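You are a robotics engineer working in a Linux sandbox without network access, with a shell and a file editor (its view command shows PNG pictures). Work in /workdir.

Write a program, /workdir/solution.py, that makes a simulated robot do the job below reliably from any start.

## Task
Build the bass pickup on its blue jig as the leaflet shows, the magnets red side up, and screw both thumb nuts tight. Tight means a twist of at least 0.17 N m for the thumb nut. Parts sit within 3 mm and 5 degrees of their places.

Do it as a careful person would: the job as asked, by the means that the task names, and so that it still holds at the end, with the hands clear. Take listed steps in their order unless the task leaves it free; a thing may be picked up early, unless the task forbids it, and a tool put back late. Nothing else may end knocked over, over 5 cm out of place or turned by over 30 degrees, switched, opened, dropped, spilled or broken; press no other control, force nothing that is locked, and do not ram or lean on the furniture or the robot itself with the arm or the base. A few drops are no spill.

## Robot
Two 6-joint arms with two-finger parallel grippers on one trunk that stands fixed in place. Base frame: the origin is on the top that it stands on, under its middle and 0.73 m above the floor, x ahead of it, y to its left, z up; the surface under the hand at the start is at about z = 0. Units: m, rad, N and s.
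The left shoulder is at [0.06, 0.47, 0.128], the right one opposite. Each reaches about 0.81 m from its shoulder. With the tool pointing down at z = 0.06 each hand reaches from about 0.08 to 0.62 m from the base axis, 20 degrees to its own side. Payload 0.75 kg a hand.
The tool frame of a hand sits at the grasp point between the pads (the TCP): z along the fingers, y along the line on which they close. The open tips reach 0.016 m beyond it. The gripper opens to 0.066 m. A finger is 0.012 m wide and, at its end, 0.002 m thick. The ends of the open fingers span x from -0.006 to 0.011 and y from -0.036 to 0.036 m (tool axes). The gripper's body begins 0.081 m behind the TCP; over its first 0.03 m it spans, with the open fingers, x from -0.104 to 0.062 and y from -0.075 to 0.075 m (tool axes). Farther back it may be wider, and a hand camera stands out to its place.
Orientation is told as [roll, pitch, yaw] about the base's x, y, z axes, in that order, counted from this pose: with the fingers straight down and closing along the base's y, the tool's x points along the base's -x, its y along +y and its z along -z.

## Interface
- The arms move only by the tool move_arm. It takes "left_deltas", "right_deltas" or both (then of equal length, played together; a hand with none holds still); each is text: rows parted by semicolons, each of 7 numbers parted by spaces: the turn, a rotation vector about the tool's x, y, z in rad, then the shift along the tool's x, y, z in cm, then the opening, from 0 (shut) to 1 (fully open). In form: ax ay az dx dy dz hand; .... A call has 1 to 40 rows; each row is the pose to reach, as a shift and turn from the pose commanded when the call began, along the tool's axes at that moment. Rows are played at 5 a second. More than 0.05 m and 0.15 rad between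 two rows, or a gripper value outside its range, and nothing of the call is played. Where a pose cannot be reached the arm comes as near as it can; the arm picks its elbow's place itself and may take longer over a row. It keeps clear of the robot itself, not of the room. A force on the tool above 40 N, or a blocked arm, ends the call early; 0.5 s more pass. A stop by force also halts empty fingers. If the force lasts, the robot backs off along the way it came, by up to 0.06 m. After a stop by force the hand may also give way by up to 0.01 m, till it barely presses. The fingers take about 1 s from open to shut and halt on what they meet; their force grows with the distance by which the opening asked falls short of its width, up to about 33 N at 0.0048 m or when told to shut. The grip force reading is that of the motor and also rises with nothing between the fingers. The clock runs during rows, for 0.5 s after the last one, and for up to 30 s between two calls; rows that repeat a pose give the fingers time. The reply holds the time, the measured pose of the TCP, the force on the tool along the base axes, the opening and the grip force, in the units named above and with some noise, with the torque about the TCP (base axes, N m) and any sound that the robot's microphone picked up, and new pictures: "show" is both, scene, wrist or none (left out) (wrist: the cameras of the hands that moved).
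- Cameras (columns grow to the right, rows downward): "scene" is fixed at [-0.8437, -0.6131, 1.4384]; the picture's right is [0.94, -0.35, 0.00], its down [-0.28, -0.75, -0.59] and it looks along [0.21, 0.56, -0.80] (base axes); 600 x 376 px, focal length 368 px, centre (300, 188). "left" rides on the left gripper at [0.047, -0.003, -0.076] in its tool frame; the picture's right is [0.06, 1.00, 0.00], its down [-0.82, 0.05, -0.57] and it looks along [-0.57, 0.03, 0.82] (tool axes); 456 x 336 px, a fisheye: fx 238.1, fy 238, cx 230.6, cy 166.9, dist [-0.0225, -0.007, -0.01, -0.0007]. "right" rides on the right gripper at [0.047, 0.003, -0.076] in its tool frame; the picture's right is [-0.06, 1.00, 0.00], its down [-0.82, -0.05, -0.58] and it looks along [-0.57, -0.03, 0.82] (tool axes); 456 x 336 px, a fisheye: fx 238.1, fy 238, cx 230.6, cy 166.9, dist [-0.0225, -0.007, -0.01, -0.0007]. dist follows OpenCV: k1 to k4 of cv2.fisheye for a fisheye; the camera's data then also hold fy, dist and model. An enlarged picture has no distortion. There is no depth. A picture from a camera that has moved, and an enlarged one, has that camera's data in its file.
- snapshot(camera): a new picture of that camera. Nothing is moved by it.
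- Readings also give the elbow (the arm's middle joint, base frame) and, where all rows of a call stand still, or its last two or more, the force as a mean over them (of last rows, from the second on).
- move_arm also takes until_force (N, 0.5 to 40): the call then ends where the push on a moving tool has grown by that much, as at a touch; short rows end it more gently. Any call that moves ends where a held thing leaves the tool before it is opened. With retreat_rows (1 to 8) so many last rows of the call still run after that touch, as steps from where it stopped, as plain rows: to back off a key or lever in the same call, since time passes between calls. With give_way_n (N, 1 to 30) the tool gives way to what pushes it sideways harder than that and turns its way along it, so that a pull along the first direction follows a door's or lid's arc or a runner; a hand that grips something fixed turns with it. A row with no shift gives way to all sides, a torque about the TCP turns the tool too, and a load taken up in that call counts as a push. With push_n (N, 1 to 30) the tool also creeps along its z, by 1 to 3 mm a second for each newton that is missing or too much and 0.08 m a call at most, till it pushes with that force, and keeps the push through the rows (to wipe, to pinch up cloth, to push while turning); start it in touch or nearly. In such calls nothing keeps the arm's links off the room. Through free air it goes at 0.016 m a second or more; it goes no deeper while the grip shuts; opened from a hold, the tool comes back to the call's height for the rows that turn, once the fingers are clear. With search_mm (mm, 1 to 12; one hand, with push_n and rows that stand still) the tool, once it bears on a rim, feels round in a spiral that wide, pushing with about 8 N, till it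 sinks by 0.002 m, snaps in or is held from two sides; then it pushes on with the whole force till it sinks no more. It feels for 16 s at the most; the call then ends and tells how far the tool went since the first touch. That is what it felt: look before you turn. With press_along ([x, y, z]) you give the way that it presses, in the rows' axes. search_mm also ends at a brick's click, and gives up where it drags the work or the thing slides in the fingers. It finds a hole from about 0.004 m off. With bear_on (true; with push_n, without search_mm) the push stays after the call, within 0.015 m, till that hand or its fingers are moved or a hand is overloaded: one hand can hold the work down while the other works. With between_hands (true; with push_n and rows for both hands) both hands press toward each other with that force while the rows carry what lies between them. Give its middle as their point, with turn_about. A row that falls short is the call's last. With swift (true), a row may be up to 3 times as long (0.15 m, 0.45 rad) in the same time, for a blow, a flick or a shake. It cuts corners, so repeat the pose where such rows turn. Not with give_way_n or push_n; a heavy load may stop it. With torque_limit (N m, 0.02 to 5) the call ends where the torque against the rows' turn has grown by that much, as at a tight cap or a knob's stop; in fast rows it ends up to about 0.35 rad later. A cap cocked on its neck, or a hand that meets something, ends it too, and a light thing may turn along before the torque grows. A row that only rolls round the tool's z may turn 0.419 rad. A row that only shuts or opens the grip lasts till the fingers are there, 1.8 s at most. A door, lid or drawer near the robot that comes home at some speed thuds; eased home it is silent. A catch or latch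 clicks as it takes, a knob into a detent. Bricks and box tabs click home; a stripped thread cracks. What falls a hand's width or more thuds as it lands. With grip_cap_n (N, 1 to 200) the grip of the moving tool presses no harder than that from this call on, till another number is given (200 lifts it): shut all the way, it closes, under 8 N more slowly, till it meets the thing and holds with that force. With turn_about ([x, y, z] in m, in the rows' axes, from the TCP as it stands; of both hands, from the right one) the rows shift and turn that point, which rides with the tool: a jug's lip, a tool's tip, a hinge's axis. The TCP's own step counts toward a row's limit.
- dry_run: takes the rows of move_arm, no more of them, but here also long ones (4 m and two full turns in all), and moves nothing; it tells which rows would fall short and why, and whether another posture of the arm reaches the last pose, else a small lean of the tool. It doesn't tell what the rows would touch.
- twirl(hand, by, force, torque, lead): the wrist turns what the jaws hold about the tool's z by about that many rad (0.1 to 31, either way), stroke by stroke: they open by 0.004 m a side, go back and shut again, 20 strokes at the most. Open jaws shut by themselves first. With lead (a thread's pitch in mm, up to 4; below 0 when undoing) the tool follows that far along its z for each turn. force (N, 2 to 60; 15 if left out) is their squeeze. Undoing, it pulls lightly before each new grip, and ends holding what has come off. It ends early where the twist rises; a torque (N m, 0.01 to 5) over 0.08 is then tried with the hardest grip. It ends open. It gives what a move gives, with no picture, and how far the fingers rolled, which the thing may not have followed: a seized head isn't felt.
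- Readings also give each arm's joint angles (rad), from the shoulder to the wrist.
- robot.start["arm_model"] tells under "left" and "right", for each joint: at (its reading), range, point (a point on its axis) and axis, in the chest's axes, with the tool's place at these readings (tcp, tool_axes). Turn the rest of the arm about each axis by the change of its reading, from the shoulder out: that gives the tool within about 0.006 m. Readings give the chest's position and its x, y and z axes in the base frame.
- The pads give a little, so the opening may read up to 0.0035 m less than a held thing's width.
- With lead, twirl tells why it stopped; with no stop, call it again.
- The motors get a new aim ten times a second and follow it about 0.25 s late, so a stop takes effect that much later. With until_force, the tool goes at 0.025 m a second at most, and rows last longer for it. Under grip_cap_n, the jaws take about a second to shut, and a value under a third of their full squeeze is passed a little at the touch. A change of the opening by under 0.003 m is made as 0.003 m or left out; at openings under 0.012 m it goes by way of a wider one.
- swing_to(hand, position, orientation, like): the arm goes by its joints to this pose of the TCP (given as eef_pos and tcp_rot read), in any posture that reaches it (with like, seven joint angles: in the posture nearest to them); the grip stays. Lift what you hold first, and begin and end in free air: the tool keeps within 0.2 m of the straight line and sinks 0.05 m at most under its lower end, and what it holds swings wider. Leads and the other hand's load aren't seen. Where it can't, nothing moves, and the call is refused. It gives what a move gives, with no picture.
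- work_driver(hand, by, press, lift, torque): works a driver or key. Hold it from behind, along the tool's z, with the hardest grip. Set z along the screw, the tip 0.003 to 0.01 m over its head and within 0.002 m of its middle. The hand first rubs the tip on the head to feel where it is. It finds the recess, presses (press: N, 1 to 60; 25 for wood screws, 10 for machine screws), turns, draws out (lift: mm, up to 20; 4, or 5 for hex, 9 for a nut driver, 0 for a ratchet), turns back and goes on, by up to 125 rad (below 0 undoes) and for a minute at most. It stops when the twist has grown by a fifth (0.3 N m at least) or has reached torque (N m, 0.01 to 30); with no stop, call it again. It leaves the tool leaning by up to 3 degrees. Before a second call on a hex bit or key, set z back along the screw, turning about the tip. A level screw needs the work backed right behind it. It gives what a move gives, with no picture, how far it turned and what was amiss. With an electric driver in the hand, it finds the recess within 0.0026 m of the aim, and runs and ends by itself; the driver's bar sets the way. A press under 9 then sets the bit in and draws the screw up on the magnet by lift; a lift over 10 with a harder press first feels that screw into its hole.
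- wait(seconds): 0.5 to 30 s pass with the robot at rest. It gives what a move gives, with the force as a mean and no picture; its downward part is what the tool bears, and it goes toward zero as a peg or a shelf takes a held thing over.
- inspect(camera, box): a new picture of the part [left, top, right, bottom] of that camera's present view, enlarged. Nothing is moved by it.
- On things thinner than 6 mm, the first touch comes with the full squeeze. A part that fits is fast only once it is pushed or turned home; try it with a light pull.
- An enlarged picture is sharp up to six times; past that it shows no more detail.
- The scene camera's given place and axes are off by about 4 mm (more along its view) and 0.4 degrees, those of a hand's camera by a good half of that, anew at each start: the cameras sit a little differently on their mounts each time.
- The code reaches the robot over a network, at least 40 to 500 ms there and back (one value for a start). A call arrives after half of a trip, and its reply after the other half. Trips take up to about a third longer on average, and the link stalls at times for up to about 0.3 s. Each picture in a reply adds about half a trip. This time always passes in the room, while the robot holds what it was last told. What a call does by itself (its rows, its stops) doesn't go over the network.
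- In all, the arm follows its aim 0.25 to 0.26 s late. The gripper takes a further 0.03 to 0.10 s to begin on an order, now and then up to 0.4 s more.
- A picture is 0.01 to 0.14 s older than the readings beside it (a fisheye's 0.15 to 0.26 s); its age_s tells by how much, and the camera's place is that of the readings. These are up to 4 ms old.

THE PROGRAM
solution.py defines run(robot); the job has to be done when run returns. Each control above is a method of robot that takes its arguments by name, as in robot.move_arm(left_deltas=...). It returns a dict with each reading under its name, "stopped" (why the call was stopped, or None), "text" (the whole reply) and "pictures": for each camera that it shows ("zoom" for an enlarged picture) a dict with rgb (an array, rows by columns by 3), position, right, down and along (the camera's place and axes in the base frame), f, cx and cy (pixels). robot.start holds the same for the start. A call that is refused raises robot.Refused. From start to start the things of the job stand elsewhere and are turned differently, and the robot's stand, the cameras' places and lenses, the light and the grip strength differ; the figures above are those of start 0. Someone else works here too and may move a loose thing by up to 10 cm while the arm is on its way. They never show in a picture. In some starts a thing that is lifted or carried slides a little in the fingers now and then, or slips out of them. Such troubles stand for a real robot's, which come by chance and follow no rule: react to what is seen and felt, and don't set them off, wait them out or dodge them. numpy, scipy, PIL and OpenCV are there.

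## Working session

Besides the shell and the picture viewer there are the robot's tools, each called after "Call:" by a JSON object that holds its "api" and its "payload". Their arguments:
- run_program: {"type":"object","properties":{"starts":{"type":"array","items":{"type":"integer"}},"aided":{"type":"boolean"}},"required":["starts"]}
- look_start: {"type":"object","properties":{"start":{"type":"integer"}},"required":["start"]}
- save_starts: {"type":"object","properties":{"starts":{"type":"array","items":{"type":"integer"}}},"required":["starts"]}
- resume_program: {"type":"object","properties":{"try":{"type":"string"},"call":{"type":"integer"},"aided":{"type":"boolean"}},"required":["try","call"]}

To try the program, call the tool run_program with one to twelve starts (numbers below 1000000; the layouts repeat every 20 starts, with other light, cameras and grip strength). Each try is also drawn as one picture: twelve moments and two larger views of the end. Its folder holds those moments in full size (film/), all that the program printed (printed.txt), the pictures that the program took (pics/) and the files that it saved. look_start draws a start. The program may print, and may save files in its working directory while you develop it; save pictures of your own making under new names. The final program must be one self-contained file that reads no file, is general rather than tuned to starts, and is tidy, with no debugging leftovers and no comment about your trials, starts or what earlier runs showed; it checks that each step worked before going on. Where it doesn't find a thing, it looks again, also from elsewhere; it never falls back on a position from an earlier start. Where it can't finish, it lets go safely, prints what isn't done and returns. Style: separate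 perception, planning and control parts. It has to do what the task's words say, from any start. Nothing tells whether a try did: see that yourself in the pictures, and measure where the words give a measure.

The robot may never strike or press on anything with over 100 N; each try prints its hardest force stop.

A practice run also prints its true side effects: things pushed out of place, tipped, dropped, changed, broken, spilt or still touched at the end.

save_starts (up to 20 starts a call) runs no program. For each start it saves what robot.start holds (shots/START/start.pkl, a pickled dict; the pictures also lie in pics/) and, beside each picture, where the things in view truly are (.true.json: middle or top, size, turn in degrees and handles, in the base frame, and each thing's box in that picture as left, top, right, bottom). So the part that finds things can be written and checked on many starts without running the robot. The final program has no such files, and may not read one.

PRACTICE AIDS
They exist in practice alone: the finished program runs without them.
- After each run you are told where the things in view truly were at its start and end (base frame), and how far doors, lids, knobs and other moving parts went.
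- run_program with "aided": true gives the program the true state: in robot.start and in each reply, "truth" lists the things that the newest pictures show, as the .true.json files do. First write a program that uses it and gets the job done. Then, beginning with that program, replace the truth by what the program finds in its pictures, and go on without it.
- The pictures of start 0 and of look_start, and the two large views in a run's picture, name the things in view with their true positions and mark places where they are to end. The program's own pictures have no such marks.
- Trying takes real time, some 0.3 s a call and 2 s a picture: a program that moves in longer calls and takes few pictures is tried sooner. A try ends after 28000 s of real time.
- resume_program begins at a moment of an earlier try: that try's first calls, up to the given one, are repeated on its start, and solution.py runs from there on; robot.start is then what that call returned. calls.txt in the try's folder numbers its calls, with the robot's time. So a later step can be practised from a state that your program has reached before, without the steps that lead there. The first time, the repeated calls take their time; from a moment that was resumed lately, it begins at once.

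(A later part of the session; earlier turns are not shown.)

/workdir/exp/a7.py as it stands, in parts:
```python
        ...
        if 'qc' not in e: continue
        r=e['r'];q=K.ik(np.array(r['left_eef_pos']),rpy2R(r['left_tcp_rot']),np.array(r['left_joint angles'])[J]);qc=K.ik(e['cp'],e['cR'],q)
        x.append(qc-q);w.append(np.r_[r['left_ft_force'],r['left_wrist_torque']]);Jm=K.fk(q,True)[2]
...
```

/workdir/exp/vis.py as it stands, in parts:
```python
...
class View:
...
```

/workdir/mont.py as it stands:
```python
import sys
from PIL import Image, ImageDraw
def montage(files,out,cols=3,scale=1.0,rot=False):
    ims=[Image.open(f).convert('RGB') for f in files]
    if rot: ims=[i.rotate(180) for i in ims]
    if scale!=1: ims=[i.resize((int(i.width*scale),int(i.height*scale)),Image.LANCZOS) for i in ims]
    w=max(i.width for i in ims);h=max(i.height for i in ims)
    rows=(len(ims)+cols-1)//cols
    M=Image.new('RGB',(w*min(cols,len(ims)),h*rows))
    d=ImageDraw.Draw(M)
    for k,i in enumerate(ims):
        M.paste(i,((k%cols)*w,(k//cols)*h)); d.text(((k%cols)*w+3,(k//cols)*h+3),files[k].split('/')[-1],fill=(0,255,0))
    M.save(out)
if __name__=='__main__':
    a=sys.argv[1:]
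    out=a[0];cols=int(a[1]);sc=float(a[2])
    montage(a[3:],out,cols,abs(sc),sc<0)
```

View /workdir/view/a.png

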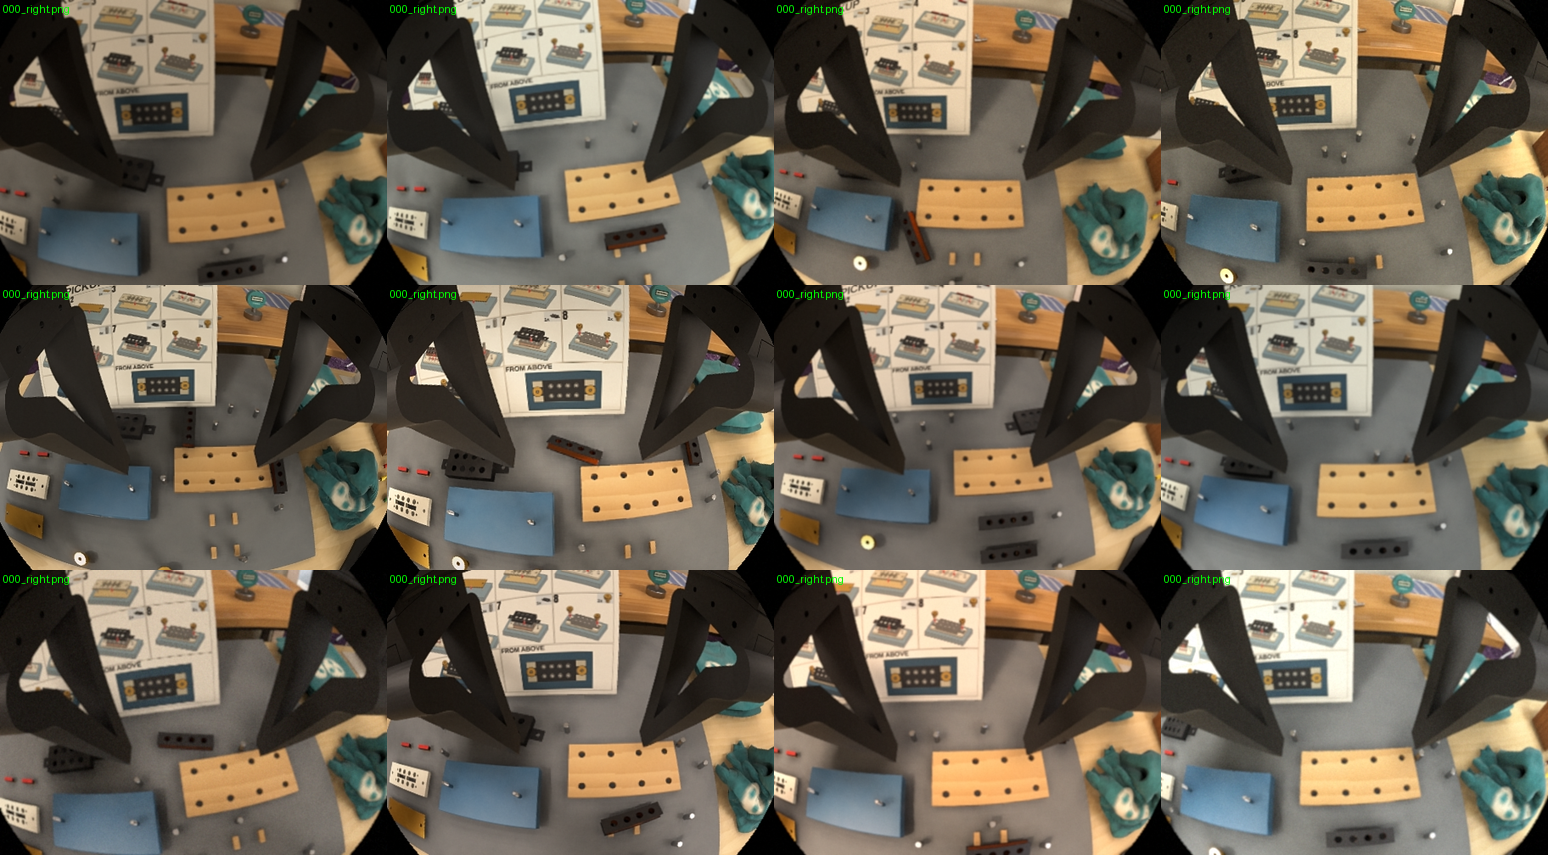

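```bash
cd /workdir; mkdir -p src dev
cat > src/00_head.py <<'E'
"""Builds the bass pickup on its jig with two soft arms and their hand cameras.

The file has five parts: geometry, part models, perception, planning and control,
followed by the job itself. Poses are 4 x 4 matrices in the base frame, lengths in m.
"""
import itertools
from dataclasses import dataclass, field

import cv2
import numpy as np
from scipy.optimize import least_squares
from scipy.spatial.transform import Rotation

# ======================================================================================
# Geometry
# ======================================================================================

MM = 1e-3
DEG = np.pi / 180
UP = np.array([0.0, 0.0, 1.0])
TOOL_DOWN = np.diag([-1.0, 1.0, -1.0])


def pose(rotation=None, position=(0, 0, 0)):
    m = np.eye(4)
    if rotation is not None:
        m[:3, :3] = rotation
    m[:3, 3] = position
    return m


def shift(x=0.0, y=0.0, z=0.0):
    return pose(None, (x, y, z))


def turn(rotvec):
    return pose(cv2.Rodrigues(np.array(rotvec, float))[0])


def rot_x(angle):
    return turn((angle, 0, 0))


def rot_y(angle):
    return turn((0, angle, 0))


def rot_z(angle):
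    return turn((0, 0, angle))


def inverse(m):
    return pose(m[:3, :3].T, -m[:3, :3].T @ m[:3, 3])


def nudge(six):
    """The pose with this shift and rotation vector."""
    return pose(turn(six[3:6])[:3, :3], six[:3])


def rotvec_of(m):
    return Rotation.from_matrix(m[:3, :3]).as_rotvec()


def carry(m, points):
    return np.asarray(points) @ m[:3, :3].T + m[:3, 3]


def unit(v):
    return v / (np.linalg.norm(v, axis=-1, keepdims=True) + 1e-12)


def heading(m):
    return np.arctan2(m[1, 0], m[0, 0])


def tilt(m):
    return np.arccos(np.clip(m[2, 2], -1, 1))


def wrap(angle):
    return (angle + np.pi) % (2 * np.pi) - np.pi


def level(m):
    """The upright pose with the same place and heading."""
    return shift(*m[:3, 3]) @ rot_z(heading(m))


def gap(a, b):
    return np.linalg.norm(a[:3, 3] - b[:3, 3])


def raised(m, height):
    return shift(z=height) @ m

E
cat > src/30_kin.py <<'E'

class Linkage:
    """An arm's joints, and how its true pose differs from what the motors read."""

    JOINTS = [0, 1, 3, 4, 5, 6]
    # Joint offsets, camera shift, camera turn, and sag of shoulder, elbow and wrist.
    EXPECTED = np.r_[np.zeros(12), 0.031, 0.010, 0.03]
    SPREAD = np.r_[[0.025] * 5, 0.05, [0.002] * 3, [0.005] * 3, 0.006, 0.005, 0.04]

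    def __init__(self, start, side):
        model = start["arm_model"][side]
        chest = pose(np.array(start["chest axes"]).T, start["chest position"])
        self.zero = np.array(model["at"])[self.JOINTS]
        self.limits = np.array(model["range"])[self.JOINTS]
        self.points = carry(chest, np.array(model["point"])[self.JOINTS])
        self.axes = unit(np.array(model["axis"])[self.JOINTS] @ chest[:3, :3].T)
        axes = Rotation.from_matrix(np.array(model["tool_axes"]).T).as_matrix()
        self.tool = chest @ pose(axes, model["tcp"])
        self.shoulder = self.points[1]
        self.mount = inverse(self.tool) @ camera_pose(start["pictures"][side])
        self.errors = self.EXPECTED.copy()

    def forward(self, q):
        """The tool's pose and the Jacobian at these joint angles."""
        m, points, axes = np.eye(4), np.empty((6, 3)), np.empty((6, 3))
        for j in range(6):
            points[j], axes[j] = carry(m, self.points[j]), m[:3, :3] @ self.axes[j]
            step = turn(self.axes[j] * (q[j] - self.zero[j]))
            step[:3, 3] = self.points[j] - step[:3, :3] @ self.points[j]
            m = m @ step
        m = m @ self.tool
        return m, np.vstack([np.cross(axes, m[:3, 3] - points).T, axes.T])

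    def solve(self, target, q):
        """The joint angles near q that give this pose, or None."""
        q = np.array(q, float)
        for _ in range(40):
            m, jacobian = self.forward(q)
            miss = np.r_[target[:3, 3] - m[:3, 3], rotvec_of(target @ inverse(m))]
            if np.abs(miss).max() < 2e-6:
                return q
            step = np.linalg.solve(jacobian.T @ jacobian + 1e-7 * np.eye(6), jacobian.T @ miss)
            q += step * min(1.0, 0.4 / np.abs(step).max())
        return None

    def bend(self, q, errors):
        """True joint angles less read ones."""
        m, jacobian = self.forward(q)
        lever = jacobian[2] + np.cross(jacobian[3:].T, -0.13 * m[:3, 2])[:, 2]
        return errors[:6] - np.r_[0, errors[12:14], errors[14], errors[14], 0] * lever

    def true_tool(self, q, errors=None):
        errors = self.errors if errors is None else errors
        return self.forward(q + self.bend(q, errors))[0]

    def true_mount(self, errors=None):
        errors = self.errors if errors is None else errors
        return nudge(errors[6:12]) @ self.mount

    def true_camera(self, q, errors=None):
        return self.true_tool(q, errors) @ self.true_mount(errors)

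    def joints_for(self, target, near=None):
        """The readings at which the tool truly has this pose, or None if out of range."""
        q = self.solve(target, self._guess(target) if near is None else near)
        if q is None:
            return None
        if near is None:
            q[5] = wrap(q[5])
        q = q - self.bend(q - self.errors[:6], self.errors)
        inside = (q > self.limits[:, 0] + 0.05) & (q < self.limits[:, 1] - 0.05)
        return q if inside.all() else None

    def _guess(self, target):
        """An elbow-up posture that faces the target, with the hand rolled to suit."""
        q = np.array([self.zero[0], 0.2, 1.5, 0.0, 1.4, 0.0])
        now = self.points[4] - self.shoulder
        wanted = self.wrist(target) - self.shoulder
        q[0] += self.axes[0, 2] * wrap(np.arctan2(wanted[1], wanted[0]) - np.arctan2(now[1], now[0]))
        m, jacobian = self.forward(q)
        across = m[:3, :3].T @ target[:3, 1]
        q[5] = np.arctan2(-across[0], across[1]) * np.sign(jacobian[3:, 5] @ m[:3, 2])
        return q

    def wrist(self, tool):
        return carry(tool @ inverse(self.tool), self.points[4])

E
cat > src/50_arm.py <<'E'

class Arm:
    """Moves one soft arm to true poses, working against the friction in its joints."""

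    SLIDING = np.array([4.5, 6.5, 6.5, 2.0, 2.5, 3.5]) * 1e-3   # lag of a moving joint, rad
    CREEPING = np.array([4.5, 7.0, 7.0]) * 1e-3                 # pull that a stuck joint bears
    CREEP_TIME = 22.0                                           # s, for a stuck joint to follow
    ROW_TIME = 0.2
    FULL_WIDTH = 0.066

    def __init__(self, robot, side):
        self.robot, self.side = robot, side
        self.linkage = Linkage(robot.start, side)
        self.opening = 1.0
        self.read(robot.start)
        self.command = self.q.copy()

    # ---- readings ----

    def read(self, reply):
        side = self.side
        rotation = Rotation.from_euler("xyz", reply[side + "_tcp_rot"]).as_matrix() @ TOOL_DOWN
        rough = np.array(reply[side + "_joint angles"])[Linkage.JOINTS]
        exact = self.linkage.solve(pose(rotation, reply[side + "_eef_pos"]), rough)
        self.q = rough if exact is None or np.abs(exact - rough).max() > 0.05 else exact
        self.width = reply[side + "_gripper_width"]
        self.force = np.array(reply[side + "_ft_force"])
        self.reply = reply

    @property
    def tool(self):
        return self.linkage.true_tool(self.q)

    def photograph(self, box=None):
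        """A picture from the hand camera, enlarged to the box if one is given."""
        if box is None:
            picture = self.robot.snapshot(camera=self.side)["pictures"][self.side]
        else:
            picture = self.robot.inspect(camera=self.side, box=box)["pictures"]["zoom"]
        q = self.linkage.solve(camera_pose(picture) @ inverse(self.linkage.mount), self.q)
        return View(picture, self.linkage, self.q if q is None else q, self.width)

    # ---- rows ----

    def _rows(self, path, openings):
        start = inverse(self.linkage.forward(self.command)[0])
        rows = []
        for q, opening in zip(path, openings):
            step = start @ self.linkage.forward(q)[0]
            rows.append(" ".join("%.5f" % v for v in (*rotvec_of(step), *step[:3, 3] * 100, opening)))
        return "; ".join(rows)

    def play(self, path, width=None, **options):
        """Sends joint postures as rows; tells whether they were played to the end."""
        if width is not None:
            self.opening = float(np.clip(width / self.FULL_WIDTH, 0, 1))
        while len(path):
            turned = np.abs(np.array(path[:40]) - self.command)[:, [0, 3, 4, 5]].sum(axis=1)
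            count = max(1, int(np.argmax(np.r_[turned > 2.8, True])))
            part, path = path[:count], path[count:]
            rows = self._rows(part, [self.opening] * count)
            self.read(self.robot.move_arm(**{self.side + "_deltas": rows}, **options))
            self.command = np.array(part[-1])
            if self.reply["stopped"] or np.abs(self.q - self.command).max() > 0.06:
                self.command = self.q.copy()
                return False
        return True

    def _spaced(self, postures, step):
        """Postures along the given ones, at most a step apart, easing in and out."""
        dense = np.vstack([np.linspace(a, b, 12, endpoint=False) for a, b in zip(postures, postures[1:])]
                          + [postures[-1]])
        tools = [self.linkage.forward(q)[0] for q in dense]
        effort = np.cumsum([0] + [max(gap(a, b) / step, np.linalg.norm(rotvec_of(inverse(a) @ b)) / 0.125, 1e-9)
                                  for a, b in zip(tools, tools[1:])])
        count = int(np.ceil(effort[-1])) + 1
        pace = np.minimum(1.0, 0.5 * np.minimum(np.arange(count) + 1, count - np.arange(count)))
        marks = np.cumsum(pace) / pace.sum() * effort[-1]
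        return [np.array([np.interp(mark, effort, dense[:, j]) for j in range(6)]) for mark in marks]

    def _line(self, target):
        """Postures that take the tool straight to the target, or None."""
        start, q = self.tool, self.q
        swing = rotvec_of(inverse(start) @ target)
        postures = []
        for share in np.linspace(0, 1, 2 + int(gap(start, target) / 0.02))[1:]:
            place = start[:3, 3] + share * (target[:3, 3] - start[:3, 3])
            q = self.linkage.joints_for(pose((start @ turn(share * swing))[:3, :3], place), q)
            if q is None:
                return None
            postures.append(q)
        return postures

    # ---- moves ----

    def follow(self, postures, step=0.035, width=None, **options):
        """Goes through the postures, leading each joint by its friction."""
        path = self._spaced([self.q] + list(postures), step)
        way = np.zeros(6)
        led = []
        for before, q in zip([self.q] + path, path):
            way = np.where(np.abs(q - before) > 5e-4, np.sign(q - before), way)
            led.append(q + way * self.SLIDING)
        far = np.abs(path[-1] - path[max(0, len(path) - 4)] if len(path) > 3 else path[-1] - self.q) > 0.008
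        done = self.play(led + [led[-1], path[-1]], width, **options)
        if done:
            self._learn_offset(far)
        return done

    def _learn_offset(self, trusted):
        """The hidden command is known only by where the arm comes to rest."""
        miss = self.q - self.command
        plain = np.clip(miss, -2 * self.SLIDING, 2 * self.SLIDING)
        self.command = self.command + (miss - plain) + 0.4 * plain * trusted

    def straight(self, target, step=0.02, width=None, **options):
        postures = self._line(target)
        return postures is not None and self.follow(postures, step, width, **options)

    def settle(self, target, tolerance=0.5 * MM, height_tolerance=None, yaw_tolerance=0.006, rounds=10):
        """Brings the tool onto a nearby pose: by slips while far off, then by creep."""
        goal = self.linkage.joints_for(target, self.q)
        if goal is None:
            return False
        place = self.linkage.forward(goal)[0][:3, 3]
        height_tolerance = height_tolerance or tolerance
        extra = np.zeros(6)
        for _ in range(rounds):
            m, jacobian = self.linkage.forward(self.q)
            miss = place - m[:3, 3]
            twist = rotvec_of(self.linkage.forward(goal)[0] @ inverse(m))
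            roll = twist[2] / jacobian[5, 5] if abs(jacobian[5, 5]) > 0.7 else goal[5] - self.q[5]
            wrist = np.r_[goal[3:5] - self.q[3:5], roll]
            wrist *= np.abs(wrist) > (0.010, 0.010, yaw_tolerance)
            if np.hypot(*miss[:2]) < tolerance and abs(miss[2]) < height_tolerance and not wrist.any():
                return True
            miss[2] *= abs(miss[2]) > 0.5 * height_tolerance
            lever = jacobian[:3, :3]
            main = np.linalg.solve(lever.T @ lever + 4e-4 * np.eye(3), lever.T @ (miss - jacobian[:3, 3:] @ wrist))
            extra = self._inch(np.r_[main, wrist], extra)
        return False

    def _inch(self, need, extra):
        """One try at moving each joint by a little; returns the extra lead that stuck joints need."""
        before, way = self.q.copy(), np.sign(need)
        slipping = np.abs(need) > np.r_[[2.2e-3] * 3, 0, 0, 0]
        extra = extra * (extra * way > 0)
        pull = np.where(slipping, need + way * self.SLIDING + extra, 0.0)
        creep = np.where(slipping, 0.0, need)[:3] * self.CREEP_TIME
        seconds = 0.8 if slipping.any() else np.clip((np.abs(creep) / self.CREEPING).max(), 0.8, 4.0)
        pull[:3] += np.clip(creep / seconds, -self.CREEPING, self.CREEPING)
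        expected = np.where(slipping, need, pull * seconds / self.CREEP_TIME)
        self.play([before + pull] * int(round(seconds / self.ROW_TIME)) + [before + expected])
        surplus = self.q - before - expected
        stuck = slipping & (surplus * way < -0.5 * np.abs(need))
        if seconds > 1.5:
            self.command[:3] += np.clip(0.4 * surplus[:3] * self.CREEP_TIME / seconds, -1.5e-3, 1.5e-3)
        self.command += np.where(slipping, 0.4 * np.clip(surplus, -4e-3, 4e-3), 0.0)
        return np.where(stuck, extra + way * 1e-3, 0.0)

    def grip(self, width, force=None):
        """Opens or shuts the fingers with the arm at rest."""
        options = {} if force is None else {"grip_cap_n": force}
        self.play([self.command] * 2, width, **options)

E
cat > build.py <<'E'
import sys,glob
parts=[open(f).read() for f in sorted(glob.glob('/workdir/src/*.py'))]
extra=[open(f).read() for f in sys.argv[1:]]
open('/workdir/solution.py','w').write(''.join(parts)+''.join('\n\n'+e for e in extra))
open('/workdir/dev/sol.py','w').write(''.join(parts))
E
python3 - <<'E'
import pickle,json
l=pickle.load(open('/workdir/runs/007_start2/log.pkl','rb'))
print([t for e in l for t in e['r'].get('truth',[]) if 'board' in t['name']][:1])
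E
```

```text
[{'name': 'grey work board', 'centre': [0.44, 0.035, 0.011], 'size': [0.76, 0.54, 0.021], 'yaw': -90.0, 'tilt': 0, 'foot_top_z': [0.0, 0.021]}]
```

```bash
cd /workdir; cat > src/10_parts.py <<'E'

# ======================================================================================
# Part models. A part's origin is the middle of its top face, x runs along its length.
# ======================================================================================

BOARD_TOP = 12 * MM
STUD_X = 60 * MM
POLE_X = np.array([-28.5, -9.5, 9.5, 28.5]) * MM
ROW_Y = 11.6 * MM
PEG_X = 39.5 * MM
SLOT_X = 19.5 * MM


def segment(a, b, contrast=0, spacing=2 * MM):
    """Edge samples: point, tangent, and whether the face on the left is the brighter one."""
    a, b = np.array(a, float), np.array(b, float)
    count = max(3, round(np.linalg.norm(b - a) / spacing))
    share = (np.arange(count)[:, None] + 0.75) / (count + 0.5)
    return np.c_[a + share * (b - a), np.tile(unit(b - a), (count, 1)), np.full(count, contrast)]


def loop(corners, contrast=0, spacing=2 * MM):
    return np.vstack([segment(a, b, contrast, spacing) for a, b in zip(corners, corners[1:] + corners[:1])])


def rectangle(half_x, half_y, z, x=0.0, contrast=0, hole=False, spacing=2 * MM):
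    corners = [(x + sx * half_x, sy * half_y, z) for sx, sy in ((-1, -1), (1, -1), (1, 1), (-1, 1))]
    return loop(corners[::-1] if hole else corners, contrast, spacing)


def uprights(half_x, half_y, top, bottom):
    return np.vstack([segment((sx * half_x, sy * half_y, top), (sx * half_x, sy * half_y, bottom))
                      for sx in (-1, 1) for sy in (-1, 1)])


def circle(x, y, z, radius, count=16, contrast=0, hole=False):
    a = (np.arange(count) + 0.5) * 2 * np.pi / count
    way = -1 if hole else 1
    return np.c_[x + radius * np.cos(a), y + radius * np.sin(a), np.full(count, z),
                 -way * np.sin(a), way * np.cos(a), np.zeros(count), np.full(count, contrast)]


def block(half_x, half_y, top, bottom, x=0.0):
    """Corners of a box."""
    return np.array(list(itertools.product((x - half_x, x + half_x), (-half_y, half_y), (top, bottom))))


def drum(radius, top, bottom, x=0.0):
    """Corners of a prism that stands for a cylinder."""
    return np.vstack([circle(x, 0, z, radius)[:, :3] for z in (top, bottom)])


def bounding_planes(corners):
    """Rows (normal, offset) with normal . p + offset <= 0 inside the corners' hull."""
    return np.unique(np.round(ConvexHull(corners).equations, 7), axis=0)


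def moved_planes(m, planes):
    return planes @ inverse(m)


def blocked(points, eye, planes, margin):
    """Which points the convex body, grown by the margin, hides from the eye."""
    at_point = points @ planes[:, :3].T + planes[:, 3] - margin
    at_eye = planes[:, :3] @ eye + planes[:, 3] - margin
    with np.errstate(divide="ignore", invalid="ignore"):
        crossing = at_point / (at_point - at_eye)
    enter = np.where((at_point > 0) & (at_eye <= 0), crossing, 0.0).max(axis=1)
    leave = np.where((at_point <= 0) & (at_eye > 0), crossing, 1.0).min(axis=1)
    return (enter < leave) & ~((at_point > 0) & (at_eye > 0)).any(axis=1)


class Shape:
    """A part as the cameras see it (edges, round flanks) and as fingers meet it (convex lumps)."""

    def __init__(self, name, edges, lumps, flanks=()):
        self.name = name
        self.edges = np.vstack(edges)
        self.flanks = flanks
        self.lumps = lumps
        self.solids = [bounding_planes(lump) for lump in lumps]
        self.corners = np.vstack(lumps)
        self.middle = (self.corners.min(axis=0) + self.corners.max(axis=0)) / 2
        self.height = -self.corners[:, 2].min()

    def outline(self, eye):
        """The edges that can be seen from the eye, which is given in the part's frame."""
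        edges = [self.edges]
        for x, radius, top, bottom in self.flanks:
            towards = eye[:2] - (x, 0)
            spread = np.arccos(min(1.0, radius / (np.linalg.norm(towards) + 1e-9)))
            if spread > 0.3:
                for side in (-1, 1):
                    a = np.arctan2(towards[1], towards[0]) + side * spread
                    px, py = x + radius * np.cos(a), radius * np.sin(a)
                    edges.append(segment((px, py, top), (px, py, bottom), spacing=1.2 * MM))
        edges = np.vstack(edges)
        hidden = np.zeros(len(edges), bool)
        for planes in self.solids:
            hidden |= blocked(edges[:, :3], eye, planes, -0.08 * MM)
        return edges[~hidden]


FRAME = Shape(
    "spacer frame",
    [rectangle(70 * MM, 25 * MM, 0, contrast=1, spacing=3 * MM)]
    + [circle(x, y, 0, 5.1 * MM, 16, 1, True) for x in POLE_X for y in (-ROW_Y, ROW_Y)]
    + [circle(x, y, 0, 2.2 * MM, 8, 1, True) for x in (-PEG_X, PEG_X) for y in (-ROW_Y, ROW_Y)]
    + [circle(x, 0, 0, 3.25 * MM, 12, 1, True) for x in (-STUD_X, STUD_X)]
    + [rectangle(17.35 * MM, 4.35 * MM, 0, x, 1, True) for x in (-SLOT_X, SLOT_X)],
    [block(70 * MM, 25 * MM, 0, -8 * MM)])

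E
sed -i 's/^from scipy.spatial.transform import Rotation/from scipy.spatial import ConvexHull\nfrom scipy.spatial.transform import Rotation/' src/00_head.py
cat > src/20_vision.py <<'E'

# ======================================================================================
# Perception
# ======================================================================================

def camera_pose(picture):
    axes = np.array([picture["right"], picture["down"], picture["along"]]).T
    return pose(Rotation.from_matrix(axes).as_matrix(), picture["position"])


class Lens:
    """Maps points in a camera's frame to pixels: a pinhole, or a fisheye if dist is given."""

    def __init__(self, picture):
        self.focal = picture["f"]
        self.centre = np.array([picture["cx"], picture["cy"]]) - 0.5
        self.dist = picture.get("dist")
        self.size = np.array(picture["rgb"].shape[1::-1])

    def pixels(self, points):
        if self.dist is None:
            return points[..., :2] / np.maximum(points[..., 2:], 1e-3) * self.focal + self.centre
        radius = np.hypot(points[..., 0], points[..., 1]) + 1e-12
        angle = np.arctan2(radius, points[..., 2])
        bent = angle * np.polyval(np.r_[self.dist[::-1], 1.0], angle ** 2)
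        return points[..., :2] * (self.focal * bent / radius)[..., None] + self.centre

    def holds(self, pixels, border=2):
        return ((pixels >= border) & (pixels <= self.size - 1 - border)).all(axis=-1)


class View:
    """A hand camera's picture, with the posture and finger opening it was taken at."""

    def __init__(self, picture, linkage, q, width):
        self.rgb = picture["rgb"]
        self.lens = Lens(picture)
        self.linkage, self.q, self.width = linkage, q, width
        tones = 16 * np.sqrt(self.rgb.astype(np.float32) + 6)
        self.tones = cv2.GaussianBlur(tones, (0, 0), 0.7)
        grain = np.median(np.linalg.norm(self.tones[:, 2:] - self.tones[:, :-2], axis=2))
        self.faint = max(1.2, 1.1 * grain)
        self.others = []
        self.locate()

    def locate(self):
        """Places the view by the present calibration."""
        self.tool = self.linkage.true_tool(self.q)
        self.camera = self.tool @ self.linkage.true_mount()
        self.from_base = inverse(self.camera)
        self.eye = self.camera[:3, 3]

    def pixels(self, points):
        return self.lens.pixels(carry(self.from_base, points))

    def sees(self, points, fingers=True):
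        """Which points are in the picture and not behind a finger or another known thing."""
        seen = self.lens.holds(self.pixels(points))
        bodies = [moved_planes(m, planes) for shape, m in self.others for planes in shape.solids]
        if fingers:
            bodies += [moved_planes(self.tool, planes) for planes in finger_solids(self.width)]
        for planes in bodies:
            seen &= ~blocked(points, self.eye, planes, 0.4 * MM)
        return seen

    def edges_of(self, shape, m, fingers=True):
        edges = shape.outline(carry(inverse(m), self.eye))
        return edges[self.sees(carry(m, edges[:, :3]), fingers)]

    def trace(self, edges, m):
        """Pixels of the edge samples, and the unit normals that point to their right."""
        at = self.pixels(carry(m, edges[:, :3]))
        along = unit(self.pixels(carry(m, edges[:, :3] + 1e-4 * edges[:, 3:6])) - at)
        return at, np.c_[-along[:, 1], along[:, 0]]

    def sample(self, pixels, image=None):
        grid = pixels.astype(np.float32)
        return cv2.remap(self.tones if image is None else image, grid[..., 0], grid[..., 1],
                         cv2.INTER_LINEAR, borderMode=cv2.BORDER_REPLICATE)

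    def snap(self, edges, m, reach):
        """Looks across each edge sample for the picture's edge: pixel, normal, strength."""
        at, normal = self.trace(edges, m)
        along = np.c_[normal[:, 1], -normal[:, 0]]
        offsets = np.arange(-np.ceil(reach) - 1, np.ceil(reach) + 1.1, 0.5)
        lines = at[:, None] + normal[:, None] * offsets[:, None]
        profile = sum(self.sample(lines + k * along[:, None]) for k in (-1, 0, 1)) / 3
        change = profile[:, 2:] - profile[:, :-2]
        strength = np.linalg.norm(change, axis=2) * (edges[:, 6:] * change.sum(axis=2) <= 0)
        before, here, after = strength[:, :-2], strength[:, 1:-1], strength[:, 2:]
        offsets = offsets[2:-2]
        peaks = here * ((here >= after) & (here > before))
        merit = peaks / (peaks + 4 * self.faint) * np.exp(-0.5 * (offsets / (0.7 * reach)) ** 2)
        best = (np.arange(len(edges)), np.argmax(merit, axis=1))
        bend = np.minimum(before[best] - 2 * here[best] + after[best], -1e-6)
        offset = offsets[best[1]] + np.clip(0.25 * (before[best] - after[best]) / bend, -0.25, 0.25)
        return at + normal * offset[:, None], normal, peaks[best]

    def scale_at(self, point):
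        """Pixels per metre at this point."""
        return self.lens.focal / max(0.02, carry(self.from_base, point)[2])

    @cached_property
    def grain_field(self):
        """Each pixel's edge direction as (cos 2a, sin 2a), weighted by how clear the edge is."""
        gx, gy = (cv2.Sobel(self.tones, cv2.CV_32F, *d, scale=1 / 8) for d in ((1, 0), (0, 1)))
        doubled = np.dstack([(gx * gx - gy * gy).sum(axis=2), 2 * (gx * gy).sum(axis=2)])
        energy = (gx * gx + gy * gy).sum(axis=2, keepdims=True)
        return doubled / (energy + (2 * self.faint) ** 2)


@dataclass
class Sighting:
    """A shape's fitted pose, and the share of its visible edges that the pictures bear out."""
    shape: Shape
    pose: np.ndarray
    score: float
    count: int


def fit(views, shape, start, spread, reach=2 * MM, prior=None, fingers=True):
    """Pulls a shape onto the pictures' edges. Spread: how far it may be from the prior, per axis."""
    prior = start if prior is None else prior
    spread = np.maximum(spread, 1e-7)
    m = start
    reaches = [reach * k for k in (1.0, 0.7, 0.45, 0.3, 0.2, 0.0)]
    for reach in reaches:
        found = []
        for view in views:
            edges = view.edges_of(shape, m, fingers)
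            if len(edges):
                span = np.clip(reach * view.scale_at(m[:3, 3]), 2.0, 40.0)
                found.append((view, edges, span, *view.snap(edges, m, span)))
        if not found:
            return Sighting(shape, m, 0.0, 0)

        def misses(trial):
            return np.concatenate([((view.pixels(carry(trial, edges[:, :3])) - at) * normal).sum(axis=1)
                                   for view, edges, _, at, normal, _ in found])

        clear = np.concatenate([strength / view.faint for view, *_, strength in found])
        trust = np.clip((clear - 1) / 3, 0, 1)
        softness = np.concatenate([np.full(len(edges), max(0.45, span / 5)) for _, edges, span, *_ in found])
        miss = misses(m)
        slopes = np.array([(misses(m @ nudge(1e-5 * e)) - miss) / 1e-5 for e in np.eye(6)]).T
        away = inverse(prior) @ m
        away = np.r_[away[:3, 3], rotvec_of(away)]
        step = np.zeros(6)
        for widen in (2.5, 1.5, 1.0, 1.0):
            weights = trust / (1 + ((miss + slopes @ step) / (widen * softness)) ** 2) ** 2 / (3 * softness) ** 2
            step = -np.linalg.solve(slopes.T @ (weights[:, None] * slopes) + np.diag(spread ** -2.0),
                                    slopes.T @ (weights * miss) + away / spread ** 2)
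        m = m @ nudge(step)
    hits = np.clip(clear - 1, 0, 1) * np.exp(-0.5 * (misses(m) / 0.9) ** 2)
    return Sighting(shape, m, float(hits.mean()), len(hits))


def slide(view, shape, poses, span, blur=1.0):
    """Of these poses, each shifted across the picture by up to span, the one that suits it best."""
    scale = view.scale_at(poses[0][:3, 3])
    stride = max(1, int(blur))
    ticks = np.arange(-int(span * scale / stride), int(span * scale / stride) + 1) * stride
    border = ticks[-1] + 1
    grain = cv2.GaussianBlur(view.grain_field, (0, 0), blur)
    grain = cv2.copyMakeBorder(grain, border, border, border, border, cv2.BORDER_CONSTANT)
    best, best_pose = -np.inf, poses[0]
    for m in poses:
        edges = view.edges_of(shape, m)
        at, normal = view.trace(edges, m)
        merit = np.zeros((len(ticks), len(ticks)), np.float32)
        for (x, y), (nx, ny) in zip(np.round(at).astype(int) + 1, normal):
            patch = grain[y:y + 2 * border - 1:stride, x:x + 2 * border - 1:stride]
            merit += patch @ np.float32([nx * nx - ny * ny, 2 * nx * ny])
        row, column = np.unravel_index(np.argmax(merit), merit.shape)
        if merit[row, column] / (len(edges) + 30) > best:
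            best = merit[row, column] / (len(edges) + 30)
            best_pose = shift(*view.camera[:3, :2] @ (ticks[column], ticks[row]) / scale) @ m
    return best_pose

E
sed -i 's/^from dataclasses import dataclass, field/from dataclasses import dataclass, field\nfrom functools import cached_property, lru_cache/' src/00_head.py
cat >> src/10_parts.py <<'E'

def finger_solids(width):
    return []

E
cat > dev/harness.py <<'E'
# ---------------- dev harness (not part of the final program) ----------------
import pickle as _pk, time as _time, traceback as _tb, io as _io, sys as _sys
class Rec:
    """Records every call and reply."""
    def __init__(s, robot):
        s._r = robot; s.start = robot.start; s.Refused = robot.Refused; s.log = [('start', {}, robot.start)]; s.truth = robot.start.get('truth'); s.n = 0; s.t = 0
    def __getattr__(s, name):
        f = getattr(s._r, name)
        def call(**kw):
            r = f(**kw); s.n += 1; s.t = r.get('time', s.t)
            s.log.append((name, kw, r))
            if r.get('truth'): s.truth = r['truth']
            return r
        return call
    def mark(s, tag, **kw): s.log.append(('mark', dict(tag=tag, **kw), {}))
_OUT = None; REC = None
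def say(*a):
    with np.printoptions(precision=2, suppress=True, linewidth=200):
        print('[%d %.0fs]' % (REC.n, REC.t), *a, file=_OUT); _OUT.flush()
def harness(robot, body):
    global _OUT, REC
    _OUT = open('dev.txt', 'w'); REC = Rec(robot); t = _time.time()
    try: body(REC)
    except Exception: say(_tb.format_exc()); print(_tb.format_exc()[-600:])
    say('real %.0f s' % (_time.time() - t))
    _pk.dump(REC.log, open('log.pkl', 'wb'))
def truth_of(name, things=None):
    return [t for t in (things or REC.truth) if t['name'] == name]
def top_pose(t): return shift(t['centre'][0], t['centre'][1], t['foot_top_z'][1]) @ rot_z(t['yaw'] * DEG)
E
cat > dev/e6.py <<'E'
def stance(arm, target, distance, yaw, pitch, row=130):
    rotation = rot_z(yaw) @ rot_y(pitch) @ pose(TOOL_DOWN)
    a = (row - 167) / 238
    return shift(*(np.array(target) - carry(rotation @ arm.linkage.true_mount(), distance * np.array([0, np.sin(a), np.cos(a)])))) @ rotation
def box_for(arm, lens, pts, margin=12):
    px = lens.pixels(carry(inverse(arm.linkage.true_camera(arm.q)), pts))
    return [int(v) for v in np.r_[np.maximum(px.min(0) - margin, 0), np.minimum(px.max(0) + margin, lens.size)]]
def body(robot):
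    L, R = Arm(robot, 'left'), Arm(robot, 'right')
    lens = Lens(robot.start['pictures']['left'])
    F = top_pose(truth_of('spacer frame')[0]); fy = F[1, 3]
    JG = shift(0.32, fy - 0.205, 0.04) @ rot_z(-np.pi / 2); H = shift(0.36, fy - 0.41, 0.021) @ rot_z(-np.pi / 2)
    def go(arm, tool):
        q = arm.linkage.joints_for(tool)
        if q is None: say('unreachable', tool[:3, 3]); return False
        ok = arm.follow([q]); say(arm.side, 'arrived', ok, (arm.q - q) * 1e3); return ok
    def views(arm, tag, M, half, lst):
        for d, yaw, pitch in lst:
            if go(arm, stance(arm, M[:3, 3], d, yaw, pitch)):
                robot.mark(tag, side=arm.side); arm.photograph(box_for(arm, lens, carry(M, block(*half, 0, 0))))
    def fingers(arm):
        for w in (0.04, 0.02, 0.008):
            arm.grip(w); arm.play([arm.command] * 2); robot.mark('finger', side=arm.side); arm.photograph([160, 100, 300, 240])
        arm.grip(0.066); arm.play([arm.command] * 3)
    def survey(arm, s):
        jy = JG[1, 3]
        for x, y, yaw in [(0.22, 0.29, 0), (0.22, 0.09, 0), (0.37, 0.09, 0), (0.37, 0.29, 0), (0.42, 0.29, -s * 3.14), (0.42, 0.11, -s * 3.14), (0.27, 0.09, -s * 3.14), (0.27, 0.29, -s * 3.14)]:
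            if go(arm, shift(x, jy * 0.5 + s * y, 0.22) @ rot_z(yaw) @ pose(TOOL_DOWN)):
                robot.mark('survey', side=arm.side); arm.photograph([130, 0, 330, 170])
    go(R, shift(0.3, -0.35, 0.22) @ pose(TOOL_DOWN))
    views(L, 'frame', F, (.07, .025), [(0.2, 1.3, 0.0), (0.19, 0, 0.3), (0.25, -0.6, -0.3), (0.16, -1.57, 0.0), (0.26, -1.57, 0.35), (0.19, -2.9, 0.0)])
    views(L, 'jig', JG, (.085, .045), [(0.2, -2.6, 0.0), (0.19, -1.57, -0.1), (0.2, -0.3, -0.1)])
    fingers(L)
    rng = np.random.default_rng(0)
    for k in range(5):
        tg = shift(0.32 + rng.uniform(-.02, .02), JG[1, 3] + rng.uniform(-.03, .06), 0.10) @ rot_z(-1.57) @ pose(TOOL_DOWN)
        L.straight(raised(tg, 0.02)); L.straight(tg); t0, n0 = robot.t, robot.n; e0 = (L.tool - tg)[:3, 3] * 1e3
        ok = L.settle(tg, 0.2 * MM, 0.5 * MM, 0.004); say('settle', ok, e0, (L.tool - tg)[:3, 3] * 1e3, rotvec_of(L.tool @ inverse(tg)) * 1e3, robot.n - n0, round(robot.t - t0, 1))
        q = L.q.copy(); p0 = L.tool; q[1] += 0.010 + 0.0065; L.play([q] * 3); say('  j2 drop', (L.tool - p0)[:3, 3] * 1e3)
    go(L, shift(0.3, 0.15, 0.22) @ pose(TOOL_DOWN))
    survey(L, 1)
    views(R, 'holder', H, (.09, .045), [(0.22, -1.3, 0.0), (0.22, 0, 0.3), (0.27, 0.6, -0.3), (0.2, 1.57, 0.0), (0.27, 1.57, 0.3), (0.22, 2.9, 0.0)])
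    views(R, 'jig', JG, (.085, .045), [(0.2, 1.57, -0.25), (0.22, 0.6, -0.3)])
    go(R, shift(0.25, -0.25, 0.15) @ pose(TOOL_DOWN)); fingers(R)
    survey(R, -1)
def run(robot): harness(robot, body)
E
python3 build.py dev/harness.py dev/e6.py; cat > dev/off.py <<'E'
import sys,pickle,glob; sys.path.insert(0,'/workdir/dev')
from sol import *
np.set_printoptions(linewidth=200,suppress=True,precision=2)
def truth_of(things,name): return [t for t in things if t['name']==name]
def top_pose(t): return shift(t['centre'][0], t['centre'][1], t['foot_top_z'][1]) @ rot_z(t['yaw'] * DEG)
def load(run):
    """views with tags from a recorded run"""
    log=pickle.load(open(f'/workdir/runs/{run}/log.pkl','rb'));st=log[0][2]
    class R: start=st
    arms={s:Arm(R,s) for s in('left','right')};V=[];tag=None;n=0;mk={}
    for name,kw,r in log[1:]:
        if name=='mark': tag=kw['tag'];mk=kw;continue
        n+=1
        if 'left_eef_pos' in r:
            for a in arms.values(): a.read(r)
        if name in('inspect','snapshot') and kw['camera']!='scene':
            a=arms[kw['camera']];pic=list(r['pictures'].values())[0]
            q=a.linkage.solve(camera_pose(pic)@inverse(a.linkage.mount),a.q)
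            v=View(pic,a.linkage,a.q if q is None else q,a.width);v.tag=tag;v.side=a.side;v.truth=r.get('truth');v.n=n;v.mark=mk;V.append(v)
    return st,arms,V
def overlay(v,items,k=1.0,fingers=True,label=''):
    im=np.ascontiguousarray(cv2.resize(v.rgb,None,fx=k,fy=k,interpolation=cv2.INTER_CUBIC))
    for c,(sh,m) in zip(itertools.cycle([(0,255,0),(255,0,255),(0,255,255),(255,255,0)]),items):
        e=v.edges_of(sh,m,fingers)
        for p in (v.pixels(carry(m,e[:,:3]))+0.5)*k:
            x,y=int(p[0]),int(p[1]); im[y:y+1+(k>1.4),x:x+1+(k>1.4)]=c
    im=np.ascontiguousarray(im[::-1,::-1]); cv2.putText(im,str(label),(3,12),0,0.42,(0,255,0),1); return im
def sheet(ims,cols,out='/workdir/view/a.png',k=1):
    h=max(i.shape[0] for i in ims);w=max(i.shape[1] for i in ims);rows=-(-len(ims)//cols);M=np.zeros((rows*h,min(cols,len(ims))*w,3),np.uint8)
    for n,i in enumerate(ims): M[n//cols*h:n//cols*h+i.shape[0],n%cols*w:n%cols*w+i.shape[1]]=i
    if k!=1: M=cv2.resize(M,None,fx=k,fy=k,interpolation=cv2.INTER_AREA)
    cv2.imwrite(out,M[...,::-1])
E
python3 - <<'E'
import sys; sys.path.insert(0,'/workdir/dev')
from off import *
st=pickle.load(open('/workdir/shots/0/start.pkl','rb'))
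class R: start=st
a=Arm(R,'left');print(a.q,a.tool)
import time;t=time.time()
for yaw in (0,1.3,-1.57,-3.1,2.0):
    print(a.linkage.joints_for(shift(.3,.2,.1)@rot_z(yaw)@pose(TOOL_DOWN)))
print(time.time()-t)
print(len(a._spaced([a.q,a.linkage.joints_for(shift(.3,.2,.1)@rot_z(-3)@pose(TOOL_DOWN))],0.035)))
E
```

```text
[ 0.88  0.14  1.38 -0.    1.64  0.87] [[-1.    0.01 -0.02  0.31]
 [ 0.    1.    0.03  0.16]
 [ 0.02  0.03 -1.    0.23]
 [ 0.    0.    0.    1.  ]]
[0.84 0.08 1.89 0.   1.15 0.84]
[0.84 0.08 1.89 0.   1.15 2.14]
[ 0.84  0.08  1.89 -0.    1.15 -0.73]
[ 0.84  0.08  1.89 -0.    1.15 -2.26]
[0.84 0.08 1.89 0.   1.15 2.84]
0.005274772644042969
25
```

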